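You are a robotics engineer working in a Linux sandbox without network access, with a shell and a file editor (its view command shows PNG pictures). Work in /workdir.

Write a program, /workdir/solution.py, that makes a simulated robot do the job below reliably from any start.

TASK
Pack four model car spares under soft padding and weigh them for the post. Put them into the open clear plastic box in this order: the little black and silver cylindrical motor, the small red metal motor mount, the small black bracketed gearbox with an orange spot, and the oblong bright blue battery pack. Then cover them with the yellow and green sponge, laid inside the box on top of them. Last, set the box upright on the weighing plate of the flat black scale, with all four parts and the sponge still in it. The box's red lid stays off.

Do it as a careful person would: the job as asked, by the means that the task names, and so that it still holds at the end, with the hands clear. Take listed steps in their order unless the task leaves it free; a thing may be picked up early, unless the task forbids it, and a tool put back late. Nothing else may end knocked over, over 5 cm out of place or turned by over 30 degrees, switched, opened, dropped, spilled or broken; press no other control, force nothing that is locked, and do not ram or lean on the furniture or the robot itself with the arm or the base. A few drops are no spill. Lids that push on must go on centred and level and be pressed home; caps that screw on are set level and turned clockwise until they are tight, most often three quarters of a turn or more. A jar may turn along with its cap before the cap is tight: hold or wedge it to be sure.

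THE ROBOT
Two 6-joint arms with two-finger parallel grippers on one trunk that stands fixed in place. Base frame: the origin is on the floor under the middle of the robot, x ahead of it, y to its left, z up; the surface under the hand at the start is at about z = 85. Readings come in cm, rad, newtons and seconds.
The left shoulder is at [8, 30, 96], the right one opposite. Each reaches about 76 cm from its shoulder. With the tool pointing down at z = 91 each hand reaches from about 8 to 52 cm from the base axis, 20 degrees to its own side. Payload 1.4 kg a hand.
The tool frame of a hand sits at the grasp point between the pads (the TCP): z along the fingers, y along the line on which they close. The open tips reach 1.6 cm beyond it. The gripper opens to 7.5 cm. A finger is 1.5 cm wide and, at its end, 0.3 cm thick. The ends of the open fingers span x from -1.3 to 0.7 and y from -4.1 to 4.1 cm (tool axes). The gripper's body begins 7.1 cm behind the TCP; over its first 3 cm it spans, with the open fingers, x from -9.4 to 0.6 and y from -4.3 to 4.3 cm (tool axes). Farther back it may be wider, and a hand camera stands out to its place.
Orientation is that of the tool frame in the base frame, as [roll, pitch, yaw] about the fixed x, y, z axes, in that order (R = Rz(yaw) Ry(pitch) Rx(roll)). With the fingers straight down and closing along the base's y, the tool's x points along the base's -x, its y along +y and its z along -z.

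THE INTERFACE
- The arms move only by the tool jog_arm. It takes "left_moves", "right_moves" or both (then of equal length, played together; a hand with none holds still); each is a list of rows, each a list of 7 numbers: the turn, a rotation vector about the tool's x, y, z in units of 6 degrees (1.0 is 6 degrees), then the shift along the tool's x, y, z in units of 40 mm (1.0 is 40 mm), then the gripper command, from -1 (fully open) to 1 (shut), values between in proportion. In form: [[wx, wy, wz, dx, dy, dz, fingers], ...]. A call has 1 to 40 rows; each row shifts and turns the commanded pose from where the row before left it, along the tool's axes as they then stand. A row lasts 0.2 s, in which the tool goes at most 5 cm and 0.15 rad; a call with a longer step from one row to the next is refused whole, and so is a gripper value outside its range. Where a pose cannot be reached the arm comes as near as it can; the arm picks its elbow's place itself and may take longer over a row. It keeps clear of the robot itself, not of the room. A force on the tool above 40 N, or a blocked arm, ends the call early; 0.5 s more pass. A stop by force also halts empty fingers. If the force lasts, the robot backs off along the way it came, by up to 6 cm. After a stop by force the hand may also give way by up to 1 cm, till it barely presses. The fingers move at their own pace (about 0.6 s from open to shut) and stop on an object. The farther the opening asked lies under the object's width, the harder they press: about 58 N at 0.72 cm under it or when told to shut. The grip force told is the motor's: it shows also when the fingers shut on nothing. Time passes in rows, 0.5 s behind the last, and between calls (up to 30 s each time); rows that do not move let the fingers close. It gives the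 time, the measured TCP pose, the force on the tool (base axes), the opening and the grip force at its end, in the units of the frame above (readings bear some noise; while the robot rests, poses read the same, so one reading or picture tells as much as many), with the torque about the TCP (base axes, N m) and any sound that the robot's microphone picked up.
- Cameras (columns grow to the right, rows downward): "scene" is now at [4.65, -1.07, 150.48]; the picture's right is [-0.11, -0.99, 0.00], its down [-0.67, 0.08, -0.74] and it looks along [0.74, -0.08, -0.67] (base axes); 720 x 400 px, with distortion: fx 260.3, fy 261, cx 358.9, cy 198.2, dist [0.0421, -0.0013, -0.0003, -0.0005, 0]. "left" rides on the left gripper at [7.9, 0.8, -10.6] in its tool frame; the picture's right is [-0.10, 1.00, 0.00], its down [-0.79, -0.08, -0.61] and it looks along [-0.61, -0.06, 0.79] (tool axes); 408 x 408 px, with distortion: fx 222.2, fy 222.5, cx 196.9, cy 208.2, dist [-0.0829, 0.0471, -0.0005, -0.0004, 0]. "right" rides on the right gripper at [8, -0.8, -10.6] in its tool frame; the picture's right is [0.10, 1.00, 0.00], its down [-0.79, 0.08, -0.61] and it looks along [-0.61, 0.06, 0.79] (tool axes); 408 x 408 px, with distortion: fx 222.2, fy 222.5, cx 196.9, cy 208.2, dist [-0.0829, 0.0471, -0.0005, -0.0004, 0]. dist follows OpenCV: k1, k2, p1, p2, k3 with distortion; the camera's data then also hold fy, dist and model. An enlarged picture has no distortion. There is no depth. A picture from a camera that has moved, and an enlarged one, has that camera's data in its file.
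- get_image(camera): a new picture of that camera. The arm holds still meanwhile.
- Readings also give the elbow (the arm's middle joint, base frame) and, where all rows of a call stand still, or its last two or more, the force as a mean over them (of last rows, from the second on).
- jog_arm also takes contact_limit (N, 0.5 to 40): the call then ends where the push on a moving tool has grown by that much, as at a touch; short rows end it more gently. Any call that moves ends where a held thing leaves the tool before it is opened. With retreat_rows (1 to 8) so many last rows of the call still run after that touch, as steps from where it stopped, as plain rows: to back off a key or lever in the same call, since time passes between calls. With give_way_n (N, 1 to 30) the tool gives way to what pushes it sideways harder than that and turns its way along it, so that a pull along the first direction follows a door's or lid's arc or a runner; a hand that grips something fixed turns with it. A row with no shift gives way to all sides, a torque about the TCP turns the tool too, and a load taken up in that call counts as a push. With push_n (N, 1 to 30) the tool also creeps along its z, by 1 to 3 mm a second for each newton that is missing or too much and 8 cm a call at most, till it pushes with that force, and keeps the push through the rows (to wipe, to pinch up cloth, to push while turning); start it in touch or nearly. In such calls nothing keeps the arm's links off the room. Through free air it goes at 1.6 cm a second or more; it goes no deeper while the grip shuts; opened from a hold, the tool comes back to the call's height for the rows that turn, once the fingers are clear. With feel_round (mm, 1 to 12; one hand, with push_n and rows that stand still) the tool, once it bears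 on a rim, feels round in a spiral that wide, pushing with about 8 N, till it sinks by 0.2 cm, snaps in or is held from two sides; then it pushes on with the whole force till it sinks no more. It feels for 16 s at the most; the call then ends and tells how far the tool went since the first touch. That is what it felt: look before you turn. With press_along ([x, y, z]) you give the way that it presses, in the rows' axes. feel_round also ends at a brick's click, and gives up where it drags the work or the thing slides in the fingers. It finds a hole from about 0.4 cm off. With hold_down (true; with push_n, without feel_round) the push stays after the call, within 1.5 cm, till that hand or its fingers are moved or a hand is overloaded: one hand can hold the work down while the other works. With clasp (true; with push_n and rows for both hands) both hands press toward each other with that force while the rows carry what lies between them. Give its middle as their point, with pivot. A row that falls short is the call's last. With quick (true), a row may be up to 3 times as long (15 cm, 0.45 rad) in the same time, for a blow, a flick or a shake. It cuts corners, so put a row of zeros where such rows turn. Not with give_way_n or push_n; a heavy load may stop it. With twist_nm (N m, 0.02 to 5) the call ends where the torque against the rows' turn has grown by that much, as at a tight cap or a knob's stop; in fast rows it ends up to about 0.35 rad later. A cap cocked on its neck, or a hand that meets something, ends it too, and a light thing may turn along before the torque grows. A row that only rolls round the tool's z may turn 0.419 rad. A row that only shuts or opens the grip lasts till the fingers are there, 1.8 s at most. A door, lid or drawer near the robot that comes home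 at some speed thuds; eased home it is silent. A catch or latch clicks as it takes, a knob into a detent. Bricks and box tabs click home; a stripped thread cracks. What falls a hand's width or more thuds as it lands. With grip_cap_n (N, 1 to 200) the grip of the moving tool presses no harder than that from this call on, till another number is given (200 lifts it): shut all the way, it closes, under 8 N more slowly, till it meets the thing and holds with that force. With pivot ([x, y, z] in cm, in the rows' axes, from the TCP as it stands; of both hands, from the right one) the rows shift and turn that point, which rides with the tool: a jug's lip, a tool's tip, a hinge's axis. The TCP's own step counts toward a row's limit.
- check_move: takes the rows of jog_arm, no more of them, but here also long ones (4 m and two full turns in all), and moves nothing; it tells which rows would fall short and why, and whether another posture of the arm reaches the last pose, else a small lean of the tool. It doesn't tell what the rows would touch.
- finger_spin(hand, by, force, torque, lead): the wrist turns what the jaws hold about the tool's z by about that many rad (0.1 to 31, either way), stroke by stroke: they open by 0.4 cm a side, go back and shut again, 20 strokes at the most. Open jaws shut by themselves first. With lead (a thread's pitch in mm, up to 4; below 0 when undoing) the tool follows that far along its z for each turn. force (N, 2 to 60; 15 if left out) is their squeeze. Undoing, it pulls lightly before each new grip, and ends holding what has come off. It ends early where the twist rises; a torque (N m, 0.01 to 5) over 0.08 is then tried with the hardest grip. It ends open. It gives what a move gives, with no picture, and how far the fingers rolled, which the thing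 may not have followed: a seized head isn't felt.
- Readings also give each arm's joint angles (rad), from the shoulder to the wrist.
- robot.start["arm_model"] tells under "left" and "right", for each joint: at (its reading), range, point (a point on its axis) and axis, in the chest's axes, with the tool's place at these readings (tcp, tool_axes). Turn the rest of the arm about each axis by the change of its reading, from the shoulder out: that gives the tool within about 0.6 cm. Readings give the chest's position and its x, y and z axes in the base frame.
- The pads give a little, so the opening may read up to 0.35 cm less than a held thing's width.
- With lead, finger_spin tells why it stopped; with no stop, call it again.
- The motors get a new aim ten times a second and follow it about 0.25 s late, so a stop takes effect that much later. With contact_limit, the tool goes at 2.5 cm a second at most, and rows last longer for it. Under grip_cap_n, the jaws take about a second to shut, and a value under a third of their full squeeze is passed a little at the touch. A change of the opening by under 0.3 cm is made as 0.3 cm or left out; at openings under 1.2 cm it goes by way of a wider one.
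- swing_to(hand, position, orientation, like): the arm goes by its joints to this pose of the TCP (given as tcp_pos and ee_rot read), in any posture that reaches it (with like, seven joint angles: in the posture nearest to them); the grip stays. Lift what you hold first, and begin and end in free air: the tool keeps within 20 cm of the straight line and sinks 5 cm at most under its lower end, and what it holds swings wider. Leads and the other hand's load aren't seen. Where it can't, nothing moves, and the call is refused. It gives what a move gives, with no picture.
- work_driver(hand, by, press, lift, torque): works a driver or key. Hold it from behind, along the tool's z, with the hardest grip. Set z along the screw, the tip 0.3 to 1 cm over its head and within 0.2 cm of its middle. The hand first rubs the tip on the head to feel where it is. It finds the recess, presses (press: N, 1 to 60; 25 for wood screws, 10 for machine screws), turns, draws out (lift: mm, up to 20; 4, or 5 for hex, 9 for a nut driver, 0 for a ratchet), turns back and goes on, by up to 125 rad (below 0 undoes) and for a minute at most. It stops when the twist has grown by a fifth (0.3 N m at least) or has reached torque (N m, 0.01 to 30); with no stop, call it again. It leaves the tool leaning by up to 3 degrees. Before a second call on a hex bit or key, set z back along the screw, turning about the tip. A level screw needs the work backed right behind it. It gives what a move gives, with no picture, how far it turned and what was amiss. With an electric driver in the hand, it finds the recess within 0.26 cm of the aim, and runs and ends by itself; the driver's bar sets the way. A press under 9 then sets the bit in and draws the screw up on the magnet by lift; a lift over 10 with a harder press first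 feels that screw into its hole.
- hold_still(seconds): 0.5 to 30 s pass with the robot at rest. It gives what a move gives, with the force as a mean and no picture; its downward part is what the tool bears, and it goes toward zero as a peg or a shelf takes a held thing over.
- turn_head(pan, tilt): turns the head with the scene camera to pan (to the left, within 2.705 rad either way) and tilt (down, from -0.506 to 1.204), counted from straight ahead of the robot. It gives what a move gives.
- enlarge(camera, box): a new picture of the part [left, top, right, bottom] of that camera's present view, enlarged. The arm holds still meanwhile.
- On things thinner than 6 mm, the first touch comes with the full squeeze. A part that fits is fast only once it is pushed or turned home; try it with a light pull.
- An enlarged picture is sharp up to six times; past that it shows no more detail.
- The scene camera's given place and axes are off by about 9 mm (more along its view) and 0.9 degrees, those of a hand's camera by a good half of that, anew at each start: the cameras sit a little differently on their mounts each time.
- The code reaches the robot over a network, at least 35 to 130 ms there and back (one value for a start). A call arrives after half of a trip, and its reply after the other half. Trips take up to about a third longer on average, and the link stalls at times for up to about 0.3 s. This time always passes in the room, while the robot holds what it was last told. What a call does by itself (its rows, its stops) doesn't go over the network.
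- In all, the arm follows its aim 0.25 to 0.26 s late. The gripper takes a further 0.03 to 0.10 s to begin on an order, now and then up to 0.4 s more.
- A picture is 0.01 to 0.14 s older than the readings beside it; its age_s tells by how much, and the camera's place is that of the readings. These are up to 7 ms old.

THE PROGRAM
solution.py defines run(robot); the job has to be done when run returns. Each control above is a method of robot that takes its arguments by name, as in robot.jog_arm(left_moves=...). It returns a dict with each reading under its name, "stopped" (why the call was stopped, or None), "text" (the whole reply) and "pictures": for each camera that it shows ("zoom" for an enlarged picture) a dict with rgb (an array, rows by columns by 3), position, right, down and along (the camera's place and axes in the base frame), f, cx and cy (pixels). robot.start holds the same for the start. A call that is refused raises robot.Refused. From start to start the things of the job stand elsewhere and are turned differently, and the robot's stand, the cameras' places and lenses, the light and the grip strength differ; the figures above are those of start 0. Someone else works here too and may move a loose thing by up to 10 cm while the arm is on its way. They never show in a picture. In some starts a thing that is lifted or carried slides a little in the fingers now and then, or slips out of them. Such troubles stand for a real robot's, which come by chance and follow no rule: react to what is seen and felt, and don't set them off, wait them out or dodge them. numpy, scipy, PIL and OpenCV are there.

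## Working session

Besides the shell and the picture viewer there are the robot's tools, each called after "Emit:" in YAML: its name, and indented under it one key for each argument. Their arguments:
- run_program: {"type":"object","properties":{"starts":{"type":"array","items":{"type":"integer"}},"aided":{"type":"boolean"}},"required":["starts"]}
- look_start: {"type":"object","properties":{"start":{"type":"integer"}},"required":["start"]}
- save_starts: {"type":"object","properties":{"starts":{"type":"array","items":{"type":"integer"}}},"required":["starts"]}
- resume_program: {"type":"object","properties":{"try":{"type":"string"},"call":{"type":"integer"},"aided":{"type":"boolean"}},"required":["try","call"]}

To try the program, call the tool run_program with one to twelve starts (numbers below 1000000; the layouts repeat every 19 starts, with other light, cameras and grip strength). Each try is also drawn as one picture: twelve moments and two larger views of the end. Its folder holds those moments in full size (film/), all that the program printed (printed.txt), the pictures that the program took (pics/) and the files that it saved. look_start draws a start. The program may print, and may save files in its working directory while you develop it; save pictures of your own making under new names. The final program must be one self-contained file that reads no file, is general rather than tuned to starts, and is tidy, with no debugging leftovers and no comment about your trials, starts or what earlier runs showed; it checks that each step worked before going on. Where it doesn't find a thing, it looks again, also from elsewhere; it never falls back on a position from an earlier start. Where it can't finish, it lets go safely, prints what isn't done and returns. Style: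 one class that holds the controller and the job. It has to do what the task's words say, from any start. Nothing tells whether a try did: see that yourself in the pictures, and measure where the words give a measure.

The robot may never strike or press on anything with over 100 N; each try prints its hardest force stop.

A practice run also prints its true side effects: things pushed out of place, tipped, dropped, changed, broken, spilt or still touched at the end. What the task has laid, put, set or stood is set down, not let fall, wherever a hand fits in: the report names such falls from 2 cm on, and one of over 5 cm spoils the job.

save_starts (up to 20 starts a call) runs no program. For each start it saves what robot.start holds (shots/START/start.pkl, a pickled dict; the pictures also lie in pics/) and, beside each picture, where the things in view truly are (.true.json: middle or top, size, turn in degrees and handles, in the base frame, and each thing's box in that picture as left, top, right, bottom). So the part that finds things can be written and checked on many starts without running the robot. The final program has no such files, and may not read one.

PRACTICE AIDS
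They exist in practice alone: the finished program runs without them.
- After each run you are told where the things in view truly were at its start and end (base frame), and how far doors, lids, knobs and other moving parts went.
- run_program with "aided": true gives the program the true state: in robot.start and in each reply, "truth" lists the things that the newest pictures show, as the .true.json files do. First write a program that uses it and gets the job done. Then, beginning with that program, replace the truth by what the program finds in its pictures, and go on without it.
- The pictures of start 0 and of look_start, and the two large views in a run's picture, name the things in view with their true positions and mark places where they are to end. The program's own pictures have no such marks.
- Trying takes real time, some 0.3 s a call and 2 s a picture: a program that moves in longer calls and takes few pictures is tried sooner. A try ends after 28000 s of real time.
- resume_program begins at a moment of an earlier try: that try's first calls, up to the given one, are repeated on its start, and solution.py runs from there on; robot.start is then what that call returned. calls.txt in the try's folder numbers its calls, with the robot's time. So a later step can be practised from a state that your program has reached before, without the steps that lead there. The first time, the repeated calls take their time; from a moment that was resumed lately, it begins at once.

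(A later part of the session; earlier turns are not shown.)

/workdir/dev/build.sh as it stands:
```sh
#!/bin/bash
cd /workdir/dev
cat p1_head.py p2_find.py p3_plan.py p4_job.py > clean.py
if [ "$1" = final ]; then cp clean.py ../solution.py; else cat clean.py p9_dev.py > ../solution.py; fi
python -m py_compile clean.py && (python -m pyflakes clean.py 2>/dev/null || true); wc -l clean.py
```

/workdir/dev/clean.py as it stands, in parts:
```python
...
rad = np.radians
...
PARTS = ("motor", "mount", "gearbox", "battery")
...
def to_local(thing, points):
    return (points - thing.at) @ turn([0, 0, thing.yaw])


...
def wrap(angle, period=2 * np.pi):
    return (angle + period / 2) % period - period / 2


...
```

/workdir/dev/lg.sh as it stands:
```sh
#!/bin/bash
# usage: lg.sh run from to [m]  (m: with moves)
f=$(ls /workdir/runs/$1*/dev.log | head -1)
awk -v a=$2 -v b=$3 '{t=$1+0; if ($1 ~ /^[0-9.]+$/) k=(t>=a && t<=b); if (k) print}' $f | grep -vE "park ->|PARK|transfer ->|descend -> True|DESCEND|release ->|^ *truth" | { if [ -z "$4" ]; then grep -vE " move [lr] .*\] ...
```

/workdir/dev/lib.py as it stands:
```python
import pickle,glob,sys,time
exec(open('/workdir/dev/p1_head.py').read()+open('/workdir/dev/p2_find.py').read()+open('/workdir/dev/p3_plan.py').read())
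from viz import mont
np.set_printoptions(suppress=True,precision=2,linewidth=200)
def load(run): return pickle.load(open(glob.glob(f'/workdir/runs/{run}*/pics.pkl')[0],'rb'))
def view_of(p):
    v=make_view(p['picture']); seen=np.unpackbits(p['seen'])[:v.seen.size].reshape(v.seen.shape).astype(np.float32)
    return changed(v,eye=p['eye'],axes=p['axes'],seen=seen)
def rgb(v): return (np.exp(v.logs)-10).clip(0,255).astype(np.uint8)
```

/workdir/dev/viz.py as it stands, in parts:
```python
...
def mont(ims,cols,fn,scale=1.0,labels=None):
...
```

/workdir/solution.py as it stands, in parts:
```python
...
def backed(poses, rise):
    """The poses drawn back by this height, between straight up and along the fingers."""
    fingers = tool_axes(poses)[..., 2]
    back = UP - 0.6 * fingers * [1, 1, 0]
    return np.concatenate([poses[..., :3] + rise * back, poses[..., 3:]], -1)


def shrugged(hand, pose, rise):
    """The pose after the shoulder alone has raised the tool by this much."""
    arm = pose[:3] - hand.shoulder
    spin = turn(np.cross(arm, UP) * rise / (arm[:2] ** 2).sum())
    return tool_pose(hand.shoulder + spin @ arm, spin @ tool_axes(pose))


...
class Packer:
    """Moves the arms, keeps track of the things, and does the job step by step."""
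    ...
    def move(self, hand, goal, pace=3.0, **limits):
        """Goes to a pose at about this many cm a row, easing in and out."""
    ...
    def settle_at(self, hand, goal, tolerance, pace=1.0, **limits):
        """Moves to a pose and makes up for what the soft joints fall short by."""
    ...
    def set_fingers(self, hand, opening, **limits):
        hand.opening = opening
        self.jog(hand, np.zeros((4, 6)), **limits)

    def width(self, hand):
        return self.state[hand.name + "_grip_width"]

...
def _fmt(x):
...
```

```bash
cd /workdir/dev; W=230 ./lg.sh 016_start37 240 350 m | grep -v "register\|bias\|viewpoint" | head -90
```

```text
 241.1 fingers 7.5 {} -> w7.46 grip 0.1 pose [43.08 -8.05 95.55 | -11 29 -1] F [ 2. -2. 0.] 
 241.1 put -> (3.19,0.43,0.7 y80 s0.00)
 242.0 move l [43.08 -8.05 97.50 | -11 29 -1] err [ 0.01 -0.07 1.05] [ 0.5 1.2 -1.1] w7.46 F [-5. 7. -3.] 
 249.1 move l [22.00 55.00 101.00 | 57 10 0] err [0.13 0.21 0.79] [-0. 0.7 1.4] w7.46 F [2. 2. 0.] 
 249.9 move l [22.00 55.00 101.00 | 57 10 0] err [-0.13 -0.14 0.03] [-0.1 -0.4 0.5] w7.46 F [ 1. 0. -0.] 
 249.9 pic 25 zoom100
 249.9 fit_box 1.50 -> (45.11,-5.34 y-91 s0.73)
 249.9 fit_box 1.00 -> (45.11,-5.34 y-91 s0.73)
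 249.9 find_scale -> (61.09,-5.48 y0 s0.98)
 249.9 find_sponge -> (60.94,-21.47 y21 s0.95)
 249.9 survey box:(45.11,-5.34 y-91 s0.73) scale:(61.09,-5.48 y0 s0.98) sponge:(60.94,-21.47 y21 s0.95) 
 249.9 IS_PLACED battery (3.19,0.43,0.7 y80 s0.00)
 249.9 pic 26 zoom36
 249.9 find_packed battery -> (3.42,0.87,0.4 y260 s0.78)
 249.9 is_placed -> True
 249.9 TRANSFER sponge
 249.9 IS_PLACED sponge None
 249.9 is_placed -> False
 249.9 plan_transfer sponge -> <cost 2.2 [60.33 -21.71 88.24 | 381 30 0] right>
 249.9 PICK sponge <cost 2.2 [60.33 -21.71 88.24 | 381 30 0] right>
 255.8 move r [58.14 -22.55 97.50 | 381 30 0] err [ 0.07 -0.12 0.42] [-0.5 0.4 -0.2] w7.49 F [ 6. -0. 3.] 
 256.7 move r [58.14 -22.55 96.04 | 381 30 0] err [ 0.14 -0.02 -0.08] [-0.2 -0.2 0.2] w7.49 F [7. 1. 4.] 
 256.7 pic 27 lookr
 256.7 fit_small sponge -> (60.94,-21.67 y21 s0.94 sh0.64)
 256.7 refit sponge OK
 259.9 move r [59.54 -22.21 91.04 | 381 30 0] err [-0.12 -0.01 0.58] [ 0.5 0.5 -0.3] w7.49 F [ 1. -0. 2.] 
 260.8 move r [59.54 -22.21 91.04 | 381 30 0] err [-0.03 -0.01 0.02] [ 0.5 0.3 -0.3] w7.49 F [-1. -0. 1.] 
 262.0 move r [59.93 -22.06 89.64 | 381 30 0] err [-0.28 -0.06 -0.54] [-0. -1. 0.2] w7.49 F [-4. -0. 1.] 
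 262.9 move r [59.93 -22.06 89.64 | 381 30 0] err [ 0.22 0.09 -0.11] [-0.4 0.2 0.1] w7.49 F [ 5. -0. 1.] 
 264.1 move r [60.33 -21.91 88.24 | 381 30 0] err [0.12 0.01 0.64] [-0.2 0.7 0.1] w7.49 F [4. 0. 2.] 
 265.0 move r [60.33 -21.91 88.24 | 381 30 0] err [-0.05 0.03 -0.23] [-0.1 -0.2 0.2] w7.49 F [-1. -1. 1.] 
 265.9 move r [60.33 -21.91 88.24 | 381 30 0] err [-0.1 -0.03 -0.26] [-0.1 -0.4 0.2] w7.49 F [-6. -2. -1.] 
 269.1 fingers 0.0 {'grip_cap_n': 8.0} -> w4.58 grip 5.0 pose [60.27 -21.93 88.00 | 21 30 0] F [-1. -0. 1.] 
 269.1 lift_off -> [60.27 -21.93 92.00 | 21 30 0]
 270.9 move r [60.53 -21.89 90.01 | 21 32 -1] err [-0.18 0.01 -1.38] [-0.2 -1.6 0.2] w4.17 F [ 6. -0. 1.] 
 272.0 move r [60.27 -21.93 92.00 | 21 30 0] err [-0.1 0.08 0.09] [ 0.1 0.3 -0. ] w4.17 F [-8. -2. -3.] 
 272.0 pick -> True
 272.0 PUT right
 272.0 AIM_AT_BOX right
 273.3 move r [60.17 -21.85 96.85 | 21 30 -0] err [-0.09 -0.04 1.19] [ 0.2 1.4 -0.3] w4.17 F [-15. -2. -6.] 
 277.8 move r [45.07 -7.92 96.85 | 89 25 0] err [ 0.31 -0.11 -0.83] [-0.9 -0.7 1.2] w4.17 F [2. 0. 0.] 
 278.6 move r [45.07 -7.92 96.85 | 89 25 0] err [ 0.04 -0.05 -0.04] [-0.1 -0.2 0.2] w4.17 F [2. 1. 0.] 
 278.6 pic 28 lookrH
 278.6 fit_box 2.50 -> (44.68,-5.12 y-91 s0.71)
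 278.6 refit box OK
 278.6 aim_at_box -> [44.66 -6.32 91.35 | 89 25 0]
 280.6 move r [44.65 -7.07 94.35 | 89 25 0] err [-0.09 0.1 0.32] [ 0.7 0.3 -0.3] w4.17 F [7. 3. 2.] 
 282.0 move r [44.65 -6.67 92.75 | 89 25 0] err [ 0.06 -0.01 0.44] [ 0.3 0.6 -0.7] w4.17 F [4. 1. 2.] 
 283.4 move r [44.66 -6.32 91.35 | 89 25 0] err [-0.02 0.11 0.57] [ 0.5 0.7 -0.8] w4.17 F [-0. -1. 2.] 
 284.3 move r [44.66 -6.32 91.35 | 89 25 0] err [-0.3 -0.06 -0.48] [-0.4 -0.4 0.8] w4.17 F [-3. -2. -1.] 
 285.2 move r [44.66 -6.32 91.35 | 89 25 0] err [-0.1 -0.04 -0.24] [-0.4 -0.4 0.4] w4.17 F [-6. -2. -2.] 
 285.2 RELEASE right [44.66 -6.32 91.35 | 89 25 0]
 286.9 fingers 6.2 {} -> w6.19 grip 0.5 pose [44.66 -6.28 91.13 | 89 24 0] F [-2. -0. -0.] 
 288.1 move r [44.81 -6.19 93.14 | 90 26 -2] err [-0.03 -0.01 -0.99] [-0.6 -0.9 1.6] w6.19 F [-0. 0. -3.] 
 289.8 move r [44.64 -7.70 96.85 | 89 25 0] err [-0.04 0.12 0.06] [ 0. 0. -0.9] w6.19 F [ 0. -0. -2.] 
 291.4 fingers 7.5 {} -> w7.49 grip 0.1 pose [44.59 -7.60 97.12 | 89 25 -1] F [-1. 0. -2.] 
 291.4 put -> (0.66,-0.10,2.6 y180 s0.00)
 298.1 move r [22.00 -55.00 101.00 | -57 10 0] err [ 0.68 -0.2 -0.03] [ 0.7 -0.4 1.1] w7.49 F [ 2. -2. 1.] 
 298.9 move r [22.00 -55.00 101.00 | -57 10 0] err [-0.1 -0. 0.03] [-0.2 0. 0. ] w7.49 F [ 3. -3. 2.] 
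 298.9 pic 29 zoom100
 298.9 fit_box 1.50 -> (45.11,-5.34 y-91 s0.74)
 298.9 fit_box 1.00 -> (45.11,-5.34 y-91 s0.74)
 298.9 find_scale -> (61.09,-5.48 y0 s0.98)
 298.9 find_sponge -> None
 298.9 survey box:(45.11,-5.34 y-91 s0.74) scale:(61.09,-5.48 y0 s0.98) 
 298.9 IS_PLACED sponge (0.66,-0.10,2.6 y180 s0.00)
 298.9 pic 30 zoom36
 298.9 find_cover -> (1.90,0.23,1.8 y12 s0.84)
 298.9 is_placed -> True
 298.9 TRANSFER box
 298.9 IS_PLACED box None
 298.9 is_placed -> False
 298.9 plan_transfer box -> <cost 0.2 [44.79 2.35 90.26 | 3 40 -6] left>
 298.9 PICK box <cost 0.2 [44.79 2.35 90.26 | 3 40 -6] left>
 307.4 move l [44.76 -5.33 98.50 | -2 30 0] err [-0.18 -0.3 0.77] [ 0. 0.7 -0.6] w7.46 F [ 5. -5. 4.] 
 308.4 move l [44.76 -5.33 98.50 | -2 30 0] err [-0.21 -0.05 -0.28] [-0.4 -0.2 0.6] w7.46 F [-8. 10. -6.] 
 308.4 pic 31 lookl
 308.4 fit_box 2.50 -> (45.11,-5.41 y-91 s0.65)
 308.4 refit box OK
 310.3 move l [43.25 2.45 96.00 | 3 40 -6] err [-0.04 -0. -0.82] [-0.2 -0.8 0.5] w5.08 F [ 0. -1. -2.] 
 311.7 move l [43.25 2.45 94.26 | 3 40 -6] err [0.04 0.07 0.23] [-0. 0.3 -0.1] w2.38 F [-2. 0. -1.] 
 311.7 pic 32 lookl
 313.3 move l [43.71 2.40 93.06 | 3 40 -6] err [0.15 0.04 0.78] [ 0.9 0.9 -1. ] w2.38 F [-4. 3. -0.] 
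 314.3 move l [43.71 2.40 93.06 | 3 40 -6] err [-0.01 0.03 0.15] [ 0.3 0.3 -0.1] w2.38 F [-1. 1. 1.] 
 315.6 move l [44.25 2.34 91.66 | 3 40 -6] err [-0.03 0.03 0.01] [-0.2 0. 0.3] w2.38 F [-1. 1. 1.] 
 317.0 move l [44.79 2.28 90.26 | 3 40 -6] err [ 0.07 0.03 -0.09] [-0.1 -0.3 -0.1] w2.38 F [-3. 2. 1.] 
 318.6 fingers 0.0 {'grip_cap_n': 200.0} -> w0.66 grip 56.9 pose [44.88 2.24 90.15 | 3 40 -6] F [-2. 2. 1.] 
 318.6 lift_off -> [43.35 2.42 94.15 | 3 40 -6]
 319.9 move l [45.05 2.12 92.15 | 4 41 -8] err [-0.28 0.2 -1.58] [-1.4 -1.7 1.8] w0.63 F [ 2. -2. -1.] 
 321.3 move l [43.35 2.42 94.15 | 3 40 -6] err [-0.46 0.5 -0.53] [-1.5 -0.9 1.8] w0.63 F [ 0. 0. -3.] 
```

```bash
cd /workdir/dev; python - <<'E'
from lib import *
ims=[];lab=[]
for run in ('016_start37','016_start42','016_start47'):
    P=load(run)
    S=[i for i,p in enumerate(P) if p['step']=='sponge' and p['tag'] in('zoom36',)]
    H=[i for i,p in enumerate(P) if p['step']=='sponge' and p['tag'].endswith('H')]
    B=[i for i,p in enumerate(P) if p['step']=='battery' and p['tag']=='zoom36']
    L=[i for i,p in enumerate(P) if p['step']=='box' and p['tag'].startswith('look')]
    for i in (B[-1],H[-1],S[0],L[0]):
        im=P[i]['picture']['rgb']
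        if im.shape[1]>500: im=im[:,160:560]
        ims.append(cv2.resize(im,(400,400))); lab.append(f'{run[-2:]} {i} {P[i]["tag"]}')
mont(ims,4,'/tmp/a.png',1,lab)
E
```

```text
(no output)
```

View /tmp/a.png

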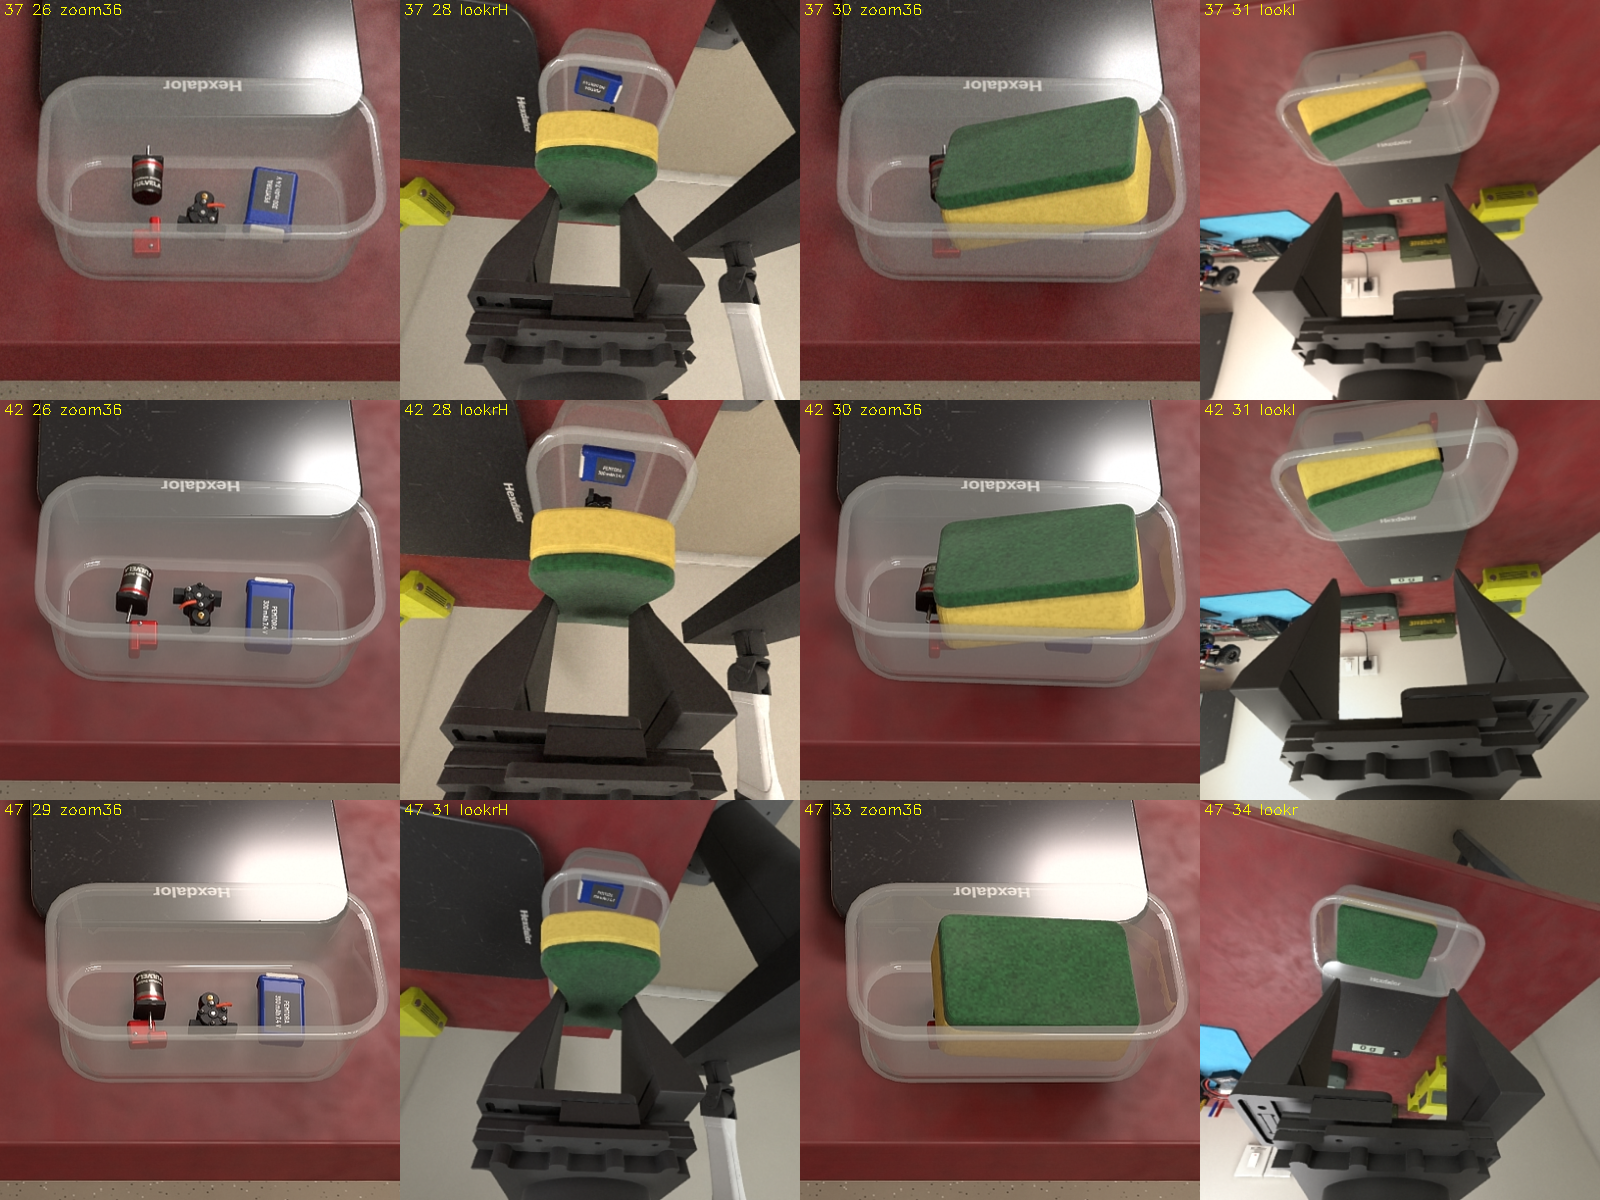

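```bash
cd /workdir/dev; cat p9x.py; cat t21.py | head -40; grep -n "" ../runs/016_start37/calls.txt | awk -F'[ :]+' '1' | sed -n '1,3p'; grep -nE " 2(7[89]|8[0-9]|9[0-2])\.[0-9]" ../runs/016_start37/calls.txt | cut -c1-200; grep -E "^ *2(56|78)\.[0-9] +(bias|register)" ../runs/016_start37/dev.log | cut -c1-200
cat > t25.py <<'E'
from lib import *
N={'motor': 'brushless motor', 'mount': 'motor mount', 'gearbox': 'small bracketed gearbox', 'battery': 'small battery pack','sponge':'sponge'}
for d in sorted(glob.glob('/workdir/runs/%s*/pics.pkl'%sys.argv[1])):
    run=d.split('/')[3]; P=load(run)
    Z=[p for p in P if p['step']=='sponge' and p['tag']=='zoom36']
    B=[p for p in P if p['step']=='battery' and p['tag']=='zoom36']
    if not Z or not B or 'food box' not in Z[0]['truth']: continue
    o=run
    for p,names in ((B[-1],PARTS),(Z[0],['sponge'])):
        t=p['truth']; b=t['food box']; yaw=p['things']['box'].yaw; yaw+=wrap(rad(b['yaw'])-yaw,np.pi/2); box=Record(at=np.r_[b['centre'][:2],85],yaw=yaw)
        for n in names:
            l=to_local(box,np.array(t[N[n]]['centre'])); o+=' %s(%5.2f %5.2f %.2f)'%(n[:3],*l)
    print(o, 'dyaw %.0f'%np.degrees(wrap(rad(t['sponge']['yaw'])-yaw,np.pi/2)))
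E
python t25.py '01[2-9]'
```

```text
def _run_sponge_only(self):
    self.set_up(); self.survey()
    self.packed = {k: Record(at=np.r_[SLOTS[k], .4], yaw=0.) for k in PARTS}
    for k in PARTS: self.things.pop(k, None)
    self.draw_nearer('sponge'); self.survey()
Packer.run = _run_sponge_only
from lib import *
import re
for d in sorted(glob.glob(f'/workdir/runs/{sys.argv[1]}*/dev.log')):
    L=open(d).read().split('\n'); out=[]
    for i,l in enumerate(L):
        if 'TRANSFER' in l: step=l.split()[-1]
        m=re.search(r'fit_box 1.50 -> \(([-\d.]+),([-\d.]+),([-\d.]+) y([-\d]+)',l)
        if m: box=Record(at=np.array([*map(float,m.groups()[:3])]),yaw=rad(float(m.group(4))))
        if 'plan_transfer' in l and 'cost' in l: cost=re.search(r'cost ([\d.]+)',l).group(1); what=l.split()[2]
        if ' RELEASE' in l and what!='box':
            v=np.array([*map(float,re.findall(r'-?[\d.]+',l.split('[')[1]))]); v[3:]=rad(v[3:]); op=float(L[i+1].split()[2]); w=float(re.search(r'w([\d.]+)',L[i+1]).group(1))
            e=finger_edges(op,np.linspace(1.6,-6.5,33)).reshape(2,-1,3)
            c=[distance('box',box,tool_points(v,f)).min() for f in e]; b=distance('box',box,tool_points(v,BODY)).min()
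            s=[x for x in L[i:] if ' survey ' in x][0]; m=re.search(r'box:\(([-\d.]+),([-\d.]+)',s); mv=np.hypot(float(m.group(1))-box.at[0],float(m.group(2))-box.at[1]) if m else -1
            out.append('%s c%s %.1f/%.1f mv%.1f'%(step[:3],cost,*c,mv))
    print(d.split('/')[3],' | '.join(out))
1:1 1.4 s jog_arm
2:2 4.5 s jog_arm
3:3 5.9 s jog_arm
162:162 278.6 s jog_arm
163:163 278.8 s get_image
164:164 280.6 s jog_arm
165:165 282.0 s jog_arm
166:166 283.4 s jog_arm
167:167 284.3 s jog_arm
168:168 285.2 s jog_arm
169:169 286.9 s jog_arm
170:170 288.1 s jog_arm
171:171 289.8 s jog_arm
172:172 291.4 s jog_arm
 256.7     register -> <n109 rot [-0.54  0.01 -0.39] shift [ 0.21 -0.9  -0.06]> 0.3s
 256.7     bias [-0.02 -0.83 -0.73] [ 3.17 -0.44 -1.37] mot(46.60,-2.10,86.20 y-92) mou(43.40,-2.00,85.90 y-89) gea(44.70,-4.80,86.00 y-7) bat(45.30,-8.20,85.90 y-11) spo(60.90,-21.10,86.60 y0) box(44
 278.6     register -> None 0.1s
 278.6     bias [-0.02 -0.83 -0.73] [ 3.17 -0.44 -1.37] mot(46.60,-2.10,86.20 y-92) mou(43.40,-2.00,85.90 y-89) gea(44.70,-4.80,86.00 y-7) bat(45.30,-8.20,85.90 y-11) spo(45.30,-7.10,95.30 y0) box(44.Traceback (most recent call last):
  File "/workdir/dev/t25.py", line 13, in <module>
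    print(o, 'dyaw %.0f'%np.degrees(wrap(rad(t['sponge']['yaw'])-yaw,np.pi/2)))
                                             ~~~~~~~~~~~^^^^^^^
KeyError: 'yaw'
```

```bash
cd /workdir/dev; sed -i "s/, 'dyaw %.0f'.*/)/" t25.py; python t25.py '01[2-9]'; python - <<'E'
from lib import *
P=load('016_start37')
for i in (27,28,30): print(P[i]['truth']['sponge'])
E
```

```text
012_start48 mot(-3.11  2.26 1.20) mou(-1.98 -1.27 0.90) gea(-0.42  0.71 1.00) bat( 3.54 -0.14 0.90) spo(-0.15  0.14 3.30)
012_start52 mot(-3.17  1.69 1.20) mou(-1.05 -1.21 0.90) gea( 0.46  1.59 1.00) bat( 3.28 -0.34 0.90) spo(-1.08 -0.07 3.30)
013_start21 mot(-2.80  1.30 1.20) mou(-3.10 -1.50 0.90) gea( 0.70 -0.70 1.00) bat( 4.10  0.50 0.90) spo( 1.20 -0.00 3.30)
013_start24 mot(-3.00  1.40 1.20) mou(-2.90 -1.10 0.90) gea( 0.00  0.20 1.00) bat( 3.40 -0.70 0.90) spo( 0.90 -0.00 3.30)
013_start25 mot(-2.90  0.70 1.20) mou(-2.50 -1.70 0.90) gea( 0.60 -0.00 1.00) bat( 3.70 -0.20 0.90) spo( 1.20 -0.00 3.30)
013_start27 mot(-5.10 -0.80 1.20) mou(-2.60 -1.40 0.90) gea( 0.30  0.30 1.00) bat( 3.60 -0.10 0.90) spo( 0.90 -0.10 3.20)
013_start30 mot(-2.90  0.80 1.20) mou(-2.50 -1.60 0.90) gea(-0.00 -0.20 1.00) bat( 3.30 -0.30 0.90) spo( 0.80 -0.10 3.30)
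014_start31 mot(-2.90  1.30 1.20) mou(-2.20 -1.60 0.90) gea( 0.00  0.40 1.00) bat( 3.30 -0.50 0.90) spo( 1.00 -0.00 3.30)
014_start34 mot(-3.02  1.15 1.20) mou(-3.19 -0.86 0.90) gea( 0.00 -0.20 1.00) bat( 3.60  0.16 0.90) spo( 1.20 -0.04 3.70)
016_start32 mot(-2.95  0.95 1.20) mou(-2.92 -1.56 0.90) gea(-0.03  0.60 1.00) bat( 3.93 -0.40 0.90) spo( 0.99  0.15 3.30)
016_start35 mot(-3.03  1.44 1.20) mou(-2.29 -1.19 0.90) gea( 0.58  0.52 1.00) bat( 3.72 -0.12 0.90) spo( 0.61  0.02 3.30)
016_start36 mot(-3.10  1.70 1.20) mou(-2.80 -1.20 0.90) gea( 0.20  0.50 1.00) bat( 3.50 -0.30 0.90) spo( 1.10 -0.10 3.30)
016_start37 mot(-2.83  1.75 1.20) mou(-2.88 -1.45 0.90) gea(-0.10 -0.10 1.00) bat( 3.29  0.56 0.90) spo( 1.80 -0.07 4.40)
016_start42 mot(-3.34  1.18 1.20) mou(-2.95 -1.50 0.90) gea(-0.21  0.29 1.00) bat( 3.30  0.02 0.90) spo( 1.50  0.05 4.30)
016_start47 mot(-2.80  1.00 1.20) mou(-2.90 -1.10 0.90) gea( 0.40 -0.10 1.00) bat( 4.00  0.30 0.90) spo( 1.20 -0.00 3.30)
016_start67 mot(-2.49  1.57 1.20) mou(-2.53 -1.62 0.90) gea( 0.85  0.04 1.00) bat( 4.04 -0.00 0.90) spo( 1.14 -0.10 3.30)
{'name': 'sponge', 'centre': [60.9, -21.1, 86.6], 'corners': [[66.1, -22.3, 87.9], [64.1, -16.7, 85.3], [55.7, -19.9, 85.3], [57.8, -25.5, 86.7]], 'top_z': 88.2}
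{'name': 'sponge', 'centre': [45.3, -7.1, 95.3], 'corners': [[48.5, -11.5, 94.5], [48.4, -2.6, 96.1], [42.4, -2.5, 96.1], [42.1, -11.4, 94.5]], 'top_z': 97.3}
{'name': 'sponge', 'centre': [44.8, -6.7, 89.4], 'corners': [[48.2, -2.6, 87.8], [41.7, -2.4, 87.8], [41.4, -10.7, 90.9], [47.9, -11.0, 90.9]], 'top_z': 93.1}
```

```bash
cd /workdir/dev; cat > p9z.py <<'E'
def _probe(self):
    h = self.hands[1]; h.shift = np.array([-0.02, -0.83, -0.73]); h.twist = rad([3.17, -0.44, -1.37]); h.opening = 0.0
    ims = []
    def snap(tag):
        r = self.robot.get_image(camera='right'); z = self.robot.enlarge(camera='scene', box=[330, 200, 440, 300])
        t = _TRUTH['sponge']; b = _TRUTH['food box']
        print(tag, _fmt(self.pose(h)), 'w', self.width(h), 'spo', t['centre'], t['top_z'], 'box', b['centre'], b.get('yaw'))
        ims.append(np.vstack([r['pictures']['right']['rgb'], cv2.resize(z['pictures']['zoom']['rgb'], (408, 371))]))
    snap('held')
    pose = self.pose(h)
    self.set_fingers(h, 6.2); snap('open')
    self.move(h, shrugged(h, self.pose(h), 2.0), 1.0); snap('shrug')
    self.settle_at(h, backed(pose, 5.5), 0.8, 1.2); snap('up')
    cv2.imwrite('probe.png', np.hstack(ims)[..., ::-1])
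Packer.run = _probe
E
./build.sh; cat p9z.py >> ../solution.py
```

```text
1444 clean.py
```

Emit:
resume_program:
  try: "016_start37"
  call: 168
  aided: true

```text
start 37: the program ran to its end; ended at 291 s after 11 calls; force stops 0; side effects: sponge is still touched; picture: runs/017_start37/film.png
truly, at the start (base frame, cm): brushless motor middle [44.9, 7.2, 85.8], turned -99.0 degrees; food box middle [45.0, -5.0, 88.0], turned -90.0 degrees; motor mount middle [39.9, 13.1, 85.5], turned -113.0 degrees; small bracketed gearbox middle [55.6, 19.1, 85.6], turned -6.0 degrees; small battery pack middle [64.0, 18.4, 85.5], turned -2.0 degrees; sponge middle [60.9, -21.1, 86.6]; scale pan top [59.2, -5.0, 86.8], turned 90.0 degrees; scale middle [61.0, -5.0, 85.9], turned 90.0 degrees; scale tare button middle [69.6, 0.5, 86.9], slid to -0.0 (shut 0.0, open 0.2); front right wheel middle [73.1, -58.0, 96.6], turned to -0.0 degrees (shut 0.0, open 360.0); light kit lead middle [74.3, -58.5, 85.9], turned -90.0 degrees
truly, at the end (base frame, cm): brushless motor middle [46.6, -2.1, 86.2], turned -92.0 degrees; food box middle [44.8, -4.9, 88.0], turned -91.0 degrees; motor mount middle [43.4, -2.0, 85.9], turned -89.0 degrees; small bracketed gearbox middle [44.7, -4.8, 86.0], turned -7.0 degrees; small battery pack middle [45.3, -8.2, 85.9], turned -11.0 degrees; sponge middle [44.6, -6.7, 93.9]; scale pan top [59.2, -5.0, 86.8], turned 90.0 degrees; scale middle [61.0, -5.0, 85.9], turned 90.0 degrees; scale tare button middle [69.6, 0.5, 86.9], slid to -0.0 (shut 0.0, open 0.2)
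truly, parts that move: scale tare button slides from 0 (shut) to 2 (open) mm: -0 at the start, -0 to -0 on the way, -0 at the end; front right wheel turns from 0 (shut) to 360 (open) degrees: -0 at the start, -0 to -0 on the way, -0 at the end; throttle stick turns from 0 (shut) to 25 (open) degrees: 0 at the start, 0 to 0 on the way, 0 at the end; battery strap turns from 0 (shut) to 180 (open) degrees: 180 at the start, 180 to 180 on the way, 180 at the end; front left wheel turns from 0 (shut) to 360 (open) degrees: -0 at the start, -0 to -0 on the way, -0 at the end; steering stick turns from 0 (shut) to 25 (open) degrees: -0 at the start, -0 to -0 on the way, -0 at the end; charger mode key slides from 0 (shut) to 1 (open) mm: -0 at the start, -0 to -0 on the way, -0 at the end
held [44.56 -6.34 91.09 | 89 24 0] w 4.17 spo [44.8, -5.5, 89.6] 91.6 box [44.8, -4.9, 88.0] -91.0
open [44.65 -6.29 91.13 | 89 25 0] w 6.19 spo [45.0, -5.6, 88.3] 90.2 box [44.8, -4.9, 88.0] -91.0
shrug [44.82 -6.21 92.39 | 90 25 -1] w 6.19 spo [45.2, -5.4, 89.5] 91.5 box [44.8, -4.9, 88.0] -91.0
up [44.43 -7.69 96.53 | 89 24 0] w 6.19 spo [44.6, -6.7, 93.9] 95.8 box [44.8, -4.9, 88.0] -91.0
```

View /workdir/runs/017_start37/probe.png

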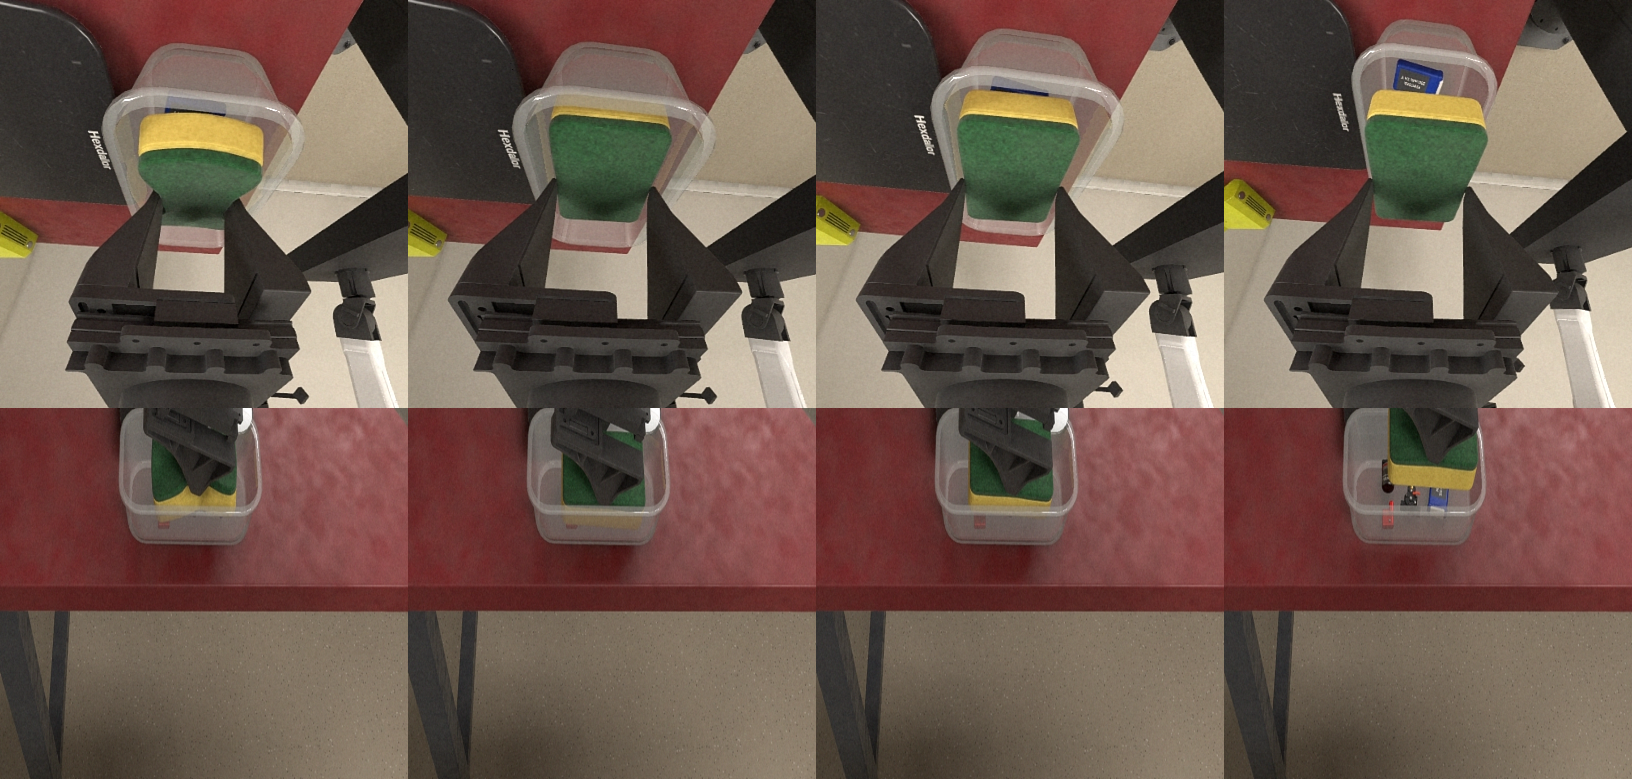

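```bash
cd /workdir/dev; cat > p9z.py <<'E'
def _probe(self):
    h = self.hands[1]; h.shift = np.array([-0.02, -0.83, -0.73]); h.twist = rad([3.17, -0.44, -1.37]); h.opening = 0.0
    ims = []
    def snap(tag):
        r = self.robot.get_image(camera='right')
        t = _TRUTH['sponge']; b = _TRUTH['food box']
        print(tag, _fmt(self.pose(h)), 'w', self.width(h), 'spo', t['centre'], t['top_z'], 'box', b['centre'], b.get('yaw'))
        ims.append(r['pictures']['right']['rgb'])
    pose = self.pose(h)
    self.set_fingers(h, 7.5); snap('open')
    self.set_fingers(h, self.width(h) - 0.35); snap('back')
    self.move(h, shrugged(h, self.pose(h), 2.0), 1.0); snap('shrug')
    self.set_fingers(h, 7.5); snap('open')
    self.set_fingers(h, self.width(h) - 0.35); snap('back')
    self.settle_at(h, backed(pose, 5.5), 0.8, 1.2); snap('up')
    cv2.imwrite('probe.png', np.hstack(ims)[..., ::-1])
Packer.run = _probe
E
./build.sh; cat p9z.py >> ../solution.py; grep -h -A3 " RELEASE" ../runs/0{0[6-9],1[0-6]}*/dev.log | grep -E "fingers [67]\.[0-46-9]" | awk '{print $3, $6}' | sort | uniq -c
```

```text
1444 clean.py
      1 6.2 w5.97
      1 6.2 w6.09
      2 6.2 w6.17
      2 6.2 w6.18
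      3 6.2 w6.19
      3 6.2 w6.20
      1 6.2 w6.21
      5 6.2 w6.22
      1 6.2 w6.23
      3 6.2 w6.24
      2 6.2 w6.26
```

Emit:
resume_program:
  try: "016_start37"
  call: 168
  aided: true

```text
start 37: the program ran to its end; ended at 306 s after 12 calls; force stops 0; side effects: none; picture: runs/018_start37/film.png
truly, at the start (base frame, cm): brushless motor middle [44.9, 7.2, 85.8], turned -99.0 degrees; food box middle [45.0, -5.0, 88.0], turned -90.0 degrees; motor mount middle [39.9, 13.1, 85.5], turned -113.0 degrees; small bracketed gearbox middle [55.6, 19.1, 85.6], turned -6.0 degrees; small battery pack middle [64.0, 18.4, 85.5], turned -2.0 degrees; sponge middle [60.9, -21.1, 86.6]; scale pan top [59.2, -5.0, 86.8], turned 90.0 degrees; scale middle [61.0, -5.0, 85.9], turned 90.0 degrees; scale tare button middle [69.6, 0.5, 86.9], slid to -0.0 (shut 0.0, open 0.2); front right wheel middle [73.1, -58.0, 96.6], turned to -0.0 degrees (shut 0.0, open 360.0); light kit lead middle [74.3, -58.5, 85.9], turned -90.0 degrees
truly, at the end (base frame, cm): food box middle [45.0, -4.9, 88.0], turned -90.0 degrees; sponge middle [45.1, -5.5, 88.3]; scale pan top [59.2, -5.0, 86.8], turned 90.0 degrees; scale middle [61.0, -5.0, 85.9], turned 90.0 degrees; scale tare button middle [69.6, 0.5, 86.9], slid to -0.0 (shut 0.0, open 0.2)
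truly, parts that move: scale tare button slides from 0 (shut) to 2 (open) mm: -0 at the start, -0 to -0 on the way, -0 at the end; front right wheel turns from 0 (shut) to 360 (open) degrees: -0 at the start, -0 to -0 on the way, -0 at the end; throttle stick turns from 0 (shut) to 25 (open) degrees: 0 at the start, 0 to 0 on the way, 0 at the end
open [44.66 -6.29 91.14 | 89 25 0] w 6.58 spo [44.9, -5.6, 88.3] 90.2 box [44.9, -4.9, 88.1] -91.0
back [44.66 -6.29 91.15 | 89 24 0] w 6.3 spo [45.0, -5.6, 88.3] 90.2 box [44.9, -4.9, 88.0] -91.0
shrug [44.78 -6.20 92.26 | 89 25 -1] w 6.33 spo [45.0, -5.6, 88.3] 90.2 box [44.9, -4.9, 88.0] -91.0
open [44.78 -6.20 92.30 | 89 25 -1] w 6.96 spo [45.1, -5.5, 88.4] 90.2 box [45.0, -4.9, 88.1] -90.0
back [44.80 -6.22 92.30 | 89 25 -1] w 6.68 spo [45.1, -5.5, 88.3] 90.2 box [45.0, -4.9, 88.0] -90.0
up [44.46 -7.59 96.61 | 89 24 -0] w 6.68 spo [45.1, -5.5, 88.3] 90.2 box [45.0, -4.9, 88.0] -90.0
```

```bash
cd /workdir/dev; W=200 ./lg.sh 013_start27 45 135 m | grep -v "register\|viewpoint\|pic \|fit_box\|find_s" | head -60; grep -h -A1 " RELEASE" ../runs/01[1-6]*/dev.log | grep -E "fingers" | awk '{o=$3; w=substr($6,2); if (w<o-0.08) print o,w}'
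```

```text
 50.8 move r [22.00 -55.00 101.00 | -57 10 0] err [ 0.44 -0.32 -0.26] [0. 0. 1.1] w7.50 F [-0. 1. -1.] 
 51.7 move r [22.00 -55.00 101.00 | -57 10 0] err [ 0.03 -0.04 0.03] [-0.1 -0. 0.3] w7.50 F [ 3. -4. 3.] 
 51.7 fit_small battery -> (48.48,13.98 y78 s0.94 sh0.31)
 51.7 fit_small mount -> (40.43,1.99 y35 s0.85 sh0.20)
 51.7 fit_small motor -> (38.78,13.32 y95 s0.63 sh0.31)
 51.7 fit_small gearbox -> (39.58,13.27 y7 s0.53 sh0.31)
 51.7 fit_small motor -> (49.21,18.88 y-70 s0.59 sh0.02)
 51.7 fit_small gearbox -> (49.31,19.03 y-140 s0.67 sh0.02)
 51.7 survey box:(40.07,-9.91 y-90 s0.76) scale:(56.03,-9.63 y2 s0.98) sponge:(43.93,-33.74 y116 s0.93) motor:(38.78,13.32 y95 s0.63 sh0.31) battery:(48.48,13.98 y78 s0.94 sh0.31) gearbox:(49.31,19.03
 51.7 head [ 0.55 0.01 -0. ] [ 0.65 0.57 -0.08] [(array([-0.21, -0.07, 0.68]), array([-0.46, 0.64, -0.35]), array([2.59, 1.89, 0.7 ])), (array([-0.41, -0.02, 0.08]), array([ 0.34, -1.65, -0.71]), arra
 51.7 TRANSFER motor
 51.7 IS_PLACED motor None
 51.7 is_placed -> False
 51.7 plan_transfer motor -> <cost 0.0 [38.24 13.27 86.81 | 365 25 0] left>
 51.7 PICK motor <cost 0.0 [38.24 13.27 86.81 | 365 25 0] left>
 59.1 move l [36.27 13.10 97.50 | 365 25 0] err [-0.17 0.13 0.55] [-0.2 0.5 0.4] w3.81 F [1. 0. 1.] 
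 60.1 move l [36.27 13.10 94.61 | 365 25 0] err [0.15 0.09 0.19] [0.2 0.6 0. ] w3.81 F [-0. -1. 2.] 
 60.1 bias [-0.41 0.55 -0.03] [2.34 1.88 0.78]
 60.1 fit_small motor -> (38.78,13.32 y95 s0.57 sh0.38)
 60.1 refit motor OK
 63.7 move l [37.53 13.21 89.61 | 365 25 0] err [ 0. -0.02 -0.07] [ 0.2 -0.2 -0.1] w3.81 F [ 0. -1. 2.] 
 64.9 move l [37.88 13.24 88.21 | 365 25 0] err [ 0.09 -0.18 0.07] [-0.1 0.2 -0.3] w3.81 F [-1. -1. 2.] 
 66.1 move l [38.24 13.27 86.81 | 365 25 0] err [-0.13 -0.06 0.11] [-0.1 0. -0.1] w3.81 F [-1. -1. 5.] 
 68.8 fingers 0.0 {'grip_cap_n': 25.0} -> w1.53 grip 21.7 pose [38.26 13.18 86.95 | 5 25 -1] F [-3. 1. 3.] 
 70.0 move l [38.65 12.97 88.97 | 6 28 -2] err [-0.29 0.11 -1.15] [-0.4 -1.4 1.2] w1.53 F [ 3. -2. -2.] 
 71.6 move l [36.27 13.10 94.61 | 365 25 0] err [-0.11 0.4 -0.24] [-0.1 -0.2 0.4] w1.53 F [ 2. -2. -2.] 
 71.6 pick -> True
 71.6 PUT left
 71.6 AIM_AT_BOX left
 74.8 move l [38.95 -6.76 94.90 | 0 25 -1] err [ 0.22 -0.24 1.04] [ 0.1 0.9 -0.9] w1.59 F [-5. 8. -4.] 
 75.6 move l [38.95 -6.76 94.90 | 0 25 -1] err [ 0.31 -0.28 1.13] [ 0.3 1. -1.1] w0.00 F [ 3. -3. 2.] stopped in row 1 (left hand): the held thing left the tool; the commanded pose is now the measured
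 75.6 aim_at_box -> None
 75.6 PUT_ASIDE left [38.26 13.18 86.95 | 5 25 -1]
 75.6 put_aside -> None
 75.6 put -> None
 77.0 move l [39.26 -7.03 97.50 | 0 26 -2] err [-0.07 0.08 0.61] [ 0.3 0.5 -0.7] w7.47 F [0. 1. 1.] 
 83.8 move l [22.00 55.00 101.00 | 57 10 0] err [ 0.38 -0.01 0.34] [-0.4 0.4 1.1] w7.47 F [4. 4. 2.] 
 83.8 survey box:(40.07,-9.84 y-90 s0.75) scale:(56.03,-9.63 y1 s0.98) sponge:(43.92,-33.74 y117 s0.93) battery:(48.48,13.98 y78 s0.94 sh0.31) gearbox:(49.31,19.03 y-140 s0.67 sh0.02) mount:(40.43,1.9
 83.8 IS_PLACED motor None
 83.8 find_packed motor -> (-5.06,-0.69,0.4 y37 s0.55)
 83.8 is_placed -> True
 83.8 TRANSFER mount
 83.8 IS_PLACED mount None
 83.8 is_placed -> False
 83.8 plan_transfer mount -> <cost 1.0 [40.06 2.53 86.79 | 305 30 0] left>
 83.8 PICK mount <cost 1.0 [40.06 2.53 86.79 | 305 30 0] left>
 98.3 move l [38.71 4.45 97.50 | 305 30 0] err [-0.19 0.08 0.33] [ 0.7 0.2 -0. ] w3.57 F [ 1. -1. 2.] 
 99.3 move l [38.71 4.45 94.59 | 305 30 0] err [ 0.13 -0.12 0.42] [-0.2 0.2 0.2] w3.57 F [-0. 0. 3.] 
 99.3 bias [ 0.16 1.01 -0.35] [2.59 2.07 0.73]
 99.3 fit_small mount -> (40.38,2.09 y35 s0.71 sh0.00)
 99.3 refit mount OK
 102.9 move l [39.52 3.32 89.59 | 305 30 0] err [ 0. 0.13 -0.1 ] [-0.8 0.2 0.2] w3.57 F [2. 1. 3.] 
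 104.1 move l [39.77 2.97 88.19 | 305 30 0] err [-0.09 -0.02 -0.19] [ 0.1 -0.1 -0.3] w3.57 F [ 2. -1. 2.] 
 105.3 move l [40.01 2.63 86.79 | 305 30 0] err [0.02 0.03 0.08] [ 0. -0.2 -0.3] w3.57 F [-2. 3. 2.] 
 107.9 fingers 0.0 {'grip_cap_n': 25.0} -> w1.32 grip 24.4 pose [40.14 2.49 86.94 | -55 30 -0] F [-1. 1. 1.] 
 109.2 move l [40.42 2.25 88.94 | -55 33 1] err [-0.16 0.14 -0.99] [ 0.2 -1.3 -0.3] w1.32 F [ 2. 0. -0.] 
 110.8 move l [38.66 4.55 94.59 | 305 30 0] err [-0.41 -0.08 -0.5 ] [ 0.3 -0.1 -0.1] w1.32 F [-0. 0. -2.] 
 110.8 pick -> True
 110.8 PUT left
 110.8 AIM_AT_BOX left
6.2 6.09
2.8 2.66
```

```bash
cd /workdir/dev; grep -nE " (7[45]|77|83)\.[0-9] s" ../runs/013_start27/calls.txt; printf 'def run(robot):\n    robot.hold_still(seconds=1)\n' > ../solution.py
```

```text
42:42 74.8 s jog_arm
43:43 75.6 s jog_arm
44:44 77.0 s jog_arm
45:45 83.8 s jog_arm
46:46 83.9 s enlarge
```

Emit:
resume_program:
  try: "013_start27"
  call: 46

```text
start 27: the program ran to its end; ended at 86 s after 1 calls; force stops 0; side effects: none; picture: runs/019_start27/film.png
truly, at the start (base frame, cm): brushless motor middle [39.1, 13.3, 85.8], turned 94.0 degrees; food box middle [40.0, -10.0, 88.0], turned -90.0 degrees; motor mount middle [40.6, 1.9, 85.5], turned 33.0 degrees; small bracketed gearbox middle [49.7, 18.8, 85.6], turned -138.0 degrees; small battery pack middle [48.8, 13.8, 85.5], turned 75.0 degrees; sponge middle [43.4, -33.8, 86.6]; scale pan top [54.2, -10.0, 86.8], turned 90.0 degrees; scale middle [56.0, -10.0, 85.9], turned 90.0 degrees; scale tare button middle [64.6, -4.5, 86.9], slid to -0.0 (shut 0.0, open 0.2); pickup body shell middle [78.9, 10.5, 88.8], turned -90.0 degrees
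truly, at the end (base frame, cm): brushless motor middle [39.3, -4.8, 86.2], turned 34.0 degrees; food box middle [40.1, -9.9, 88.0], turned -91.0 degrees; motor mount middle [40.6, 1.9, 85.5], turned 33.0 degrees; small bracketed gearbox middle [49.7, 18.8, 85.6], turned -138.0 degrees; small battery pack middle [48.8, 13.8, 85.5], turned 75.0 degrees; sponge middle [43.4, -33.8, 86.6]; scale pan top [54.2, -10.0, 86.8], turned 90.0 degrees
truly, parts that move: scale tare button slides from 0 (shut) to 2 (open) mm: -0 at the start, -0 to -0 on the way, -0 at the end; throttle stick turns from 0 (shut) to 25 (open) degrees: 0 at the start, 0 to 0 on the way, 0 at the end; radio power switch slides from 0 (shut) to 10 (open) mm: 0 at the start, 0 to 0 on the way, 0 at the end; steering stick turns from 0 (shut) to 25 (open) degrees: -0 at the start, -0 to -0 on the way, -0 at the end; front right wheel turns from 0 (shut) to 360 (open) degrees: -0 at the start, -0 to -0 on the way, -0 at the end
```

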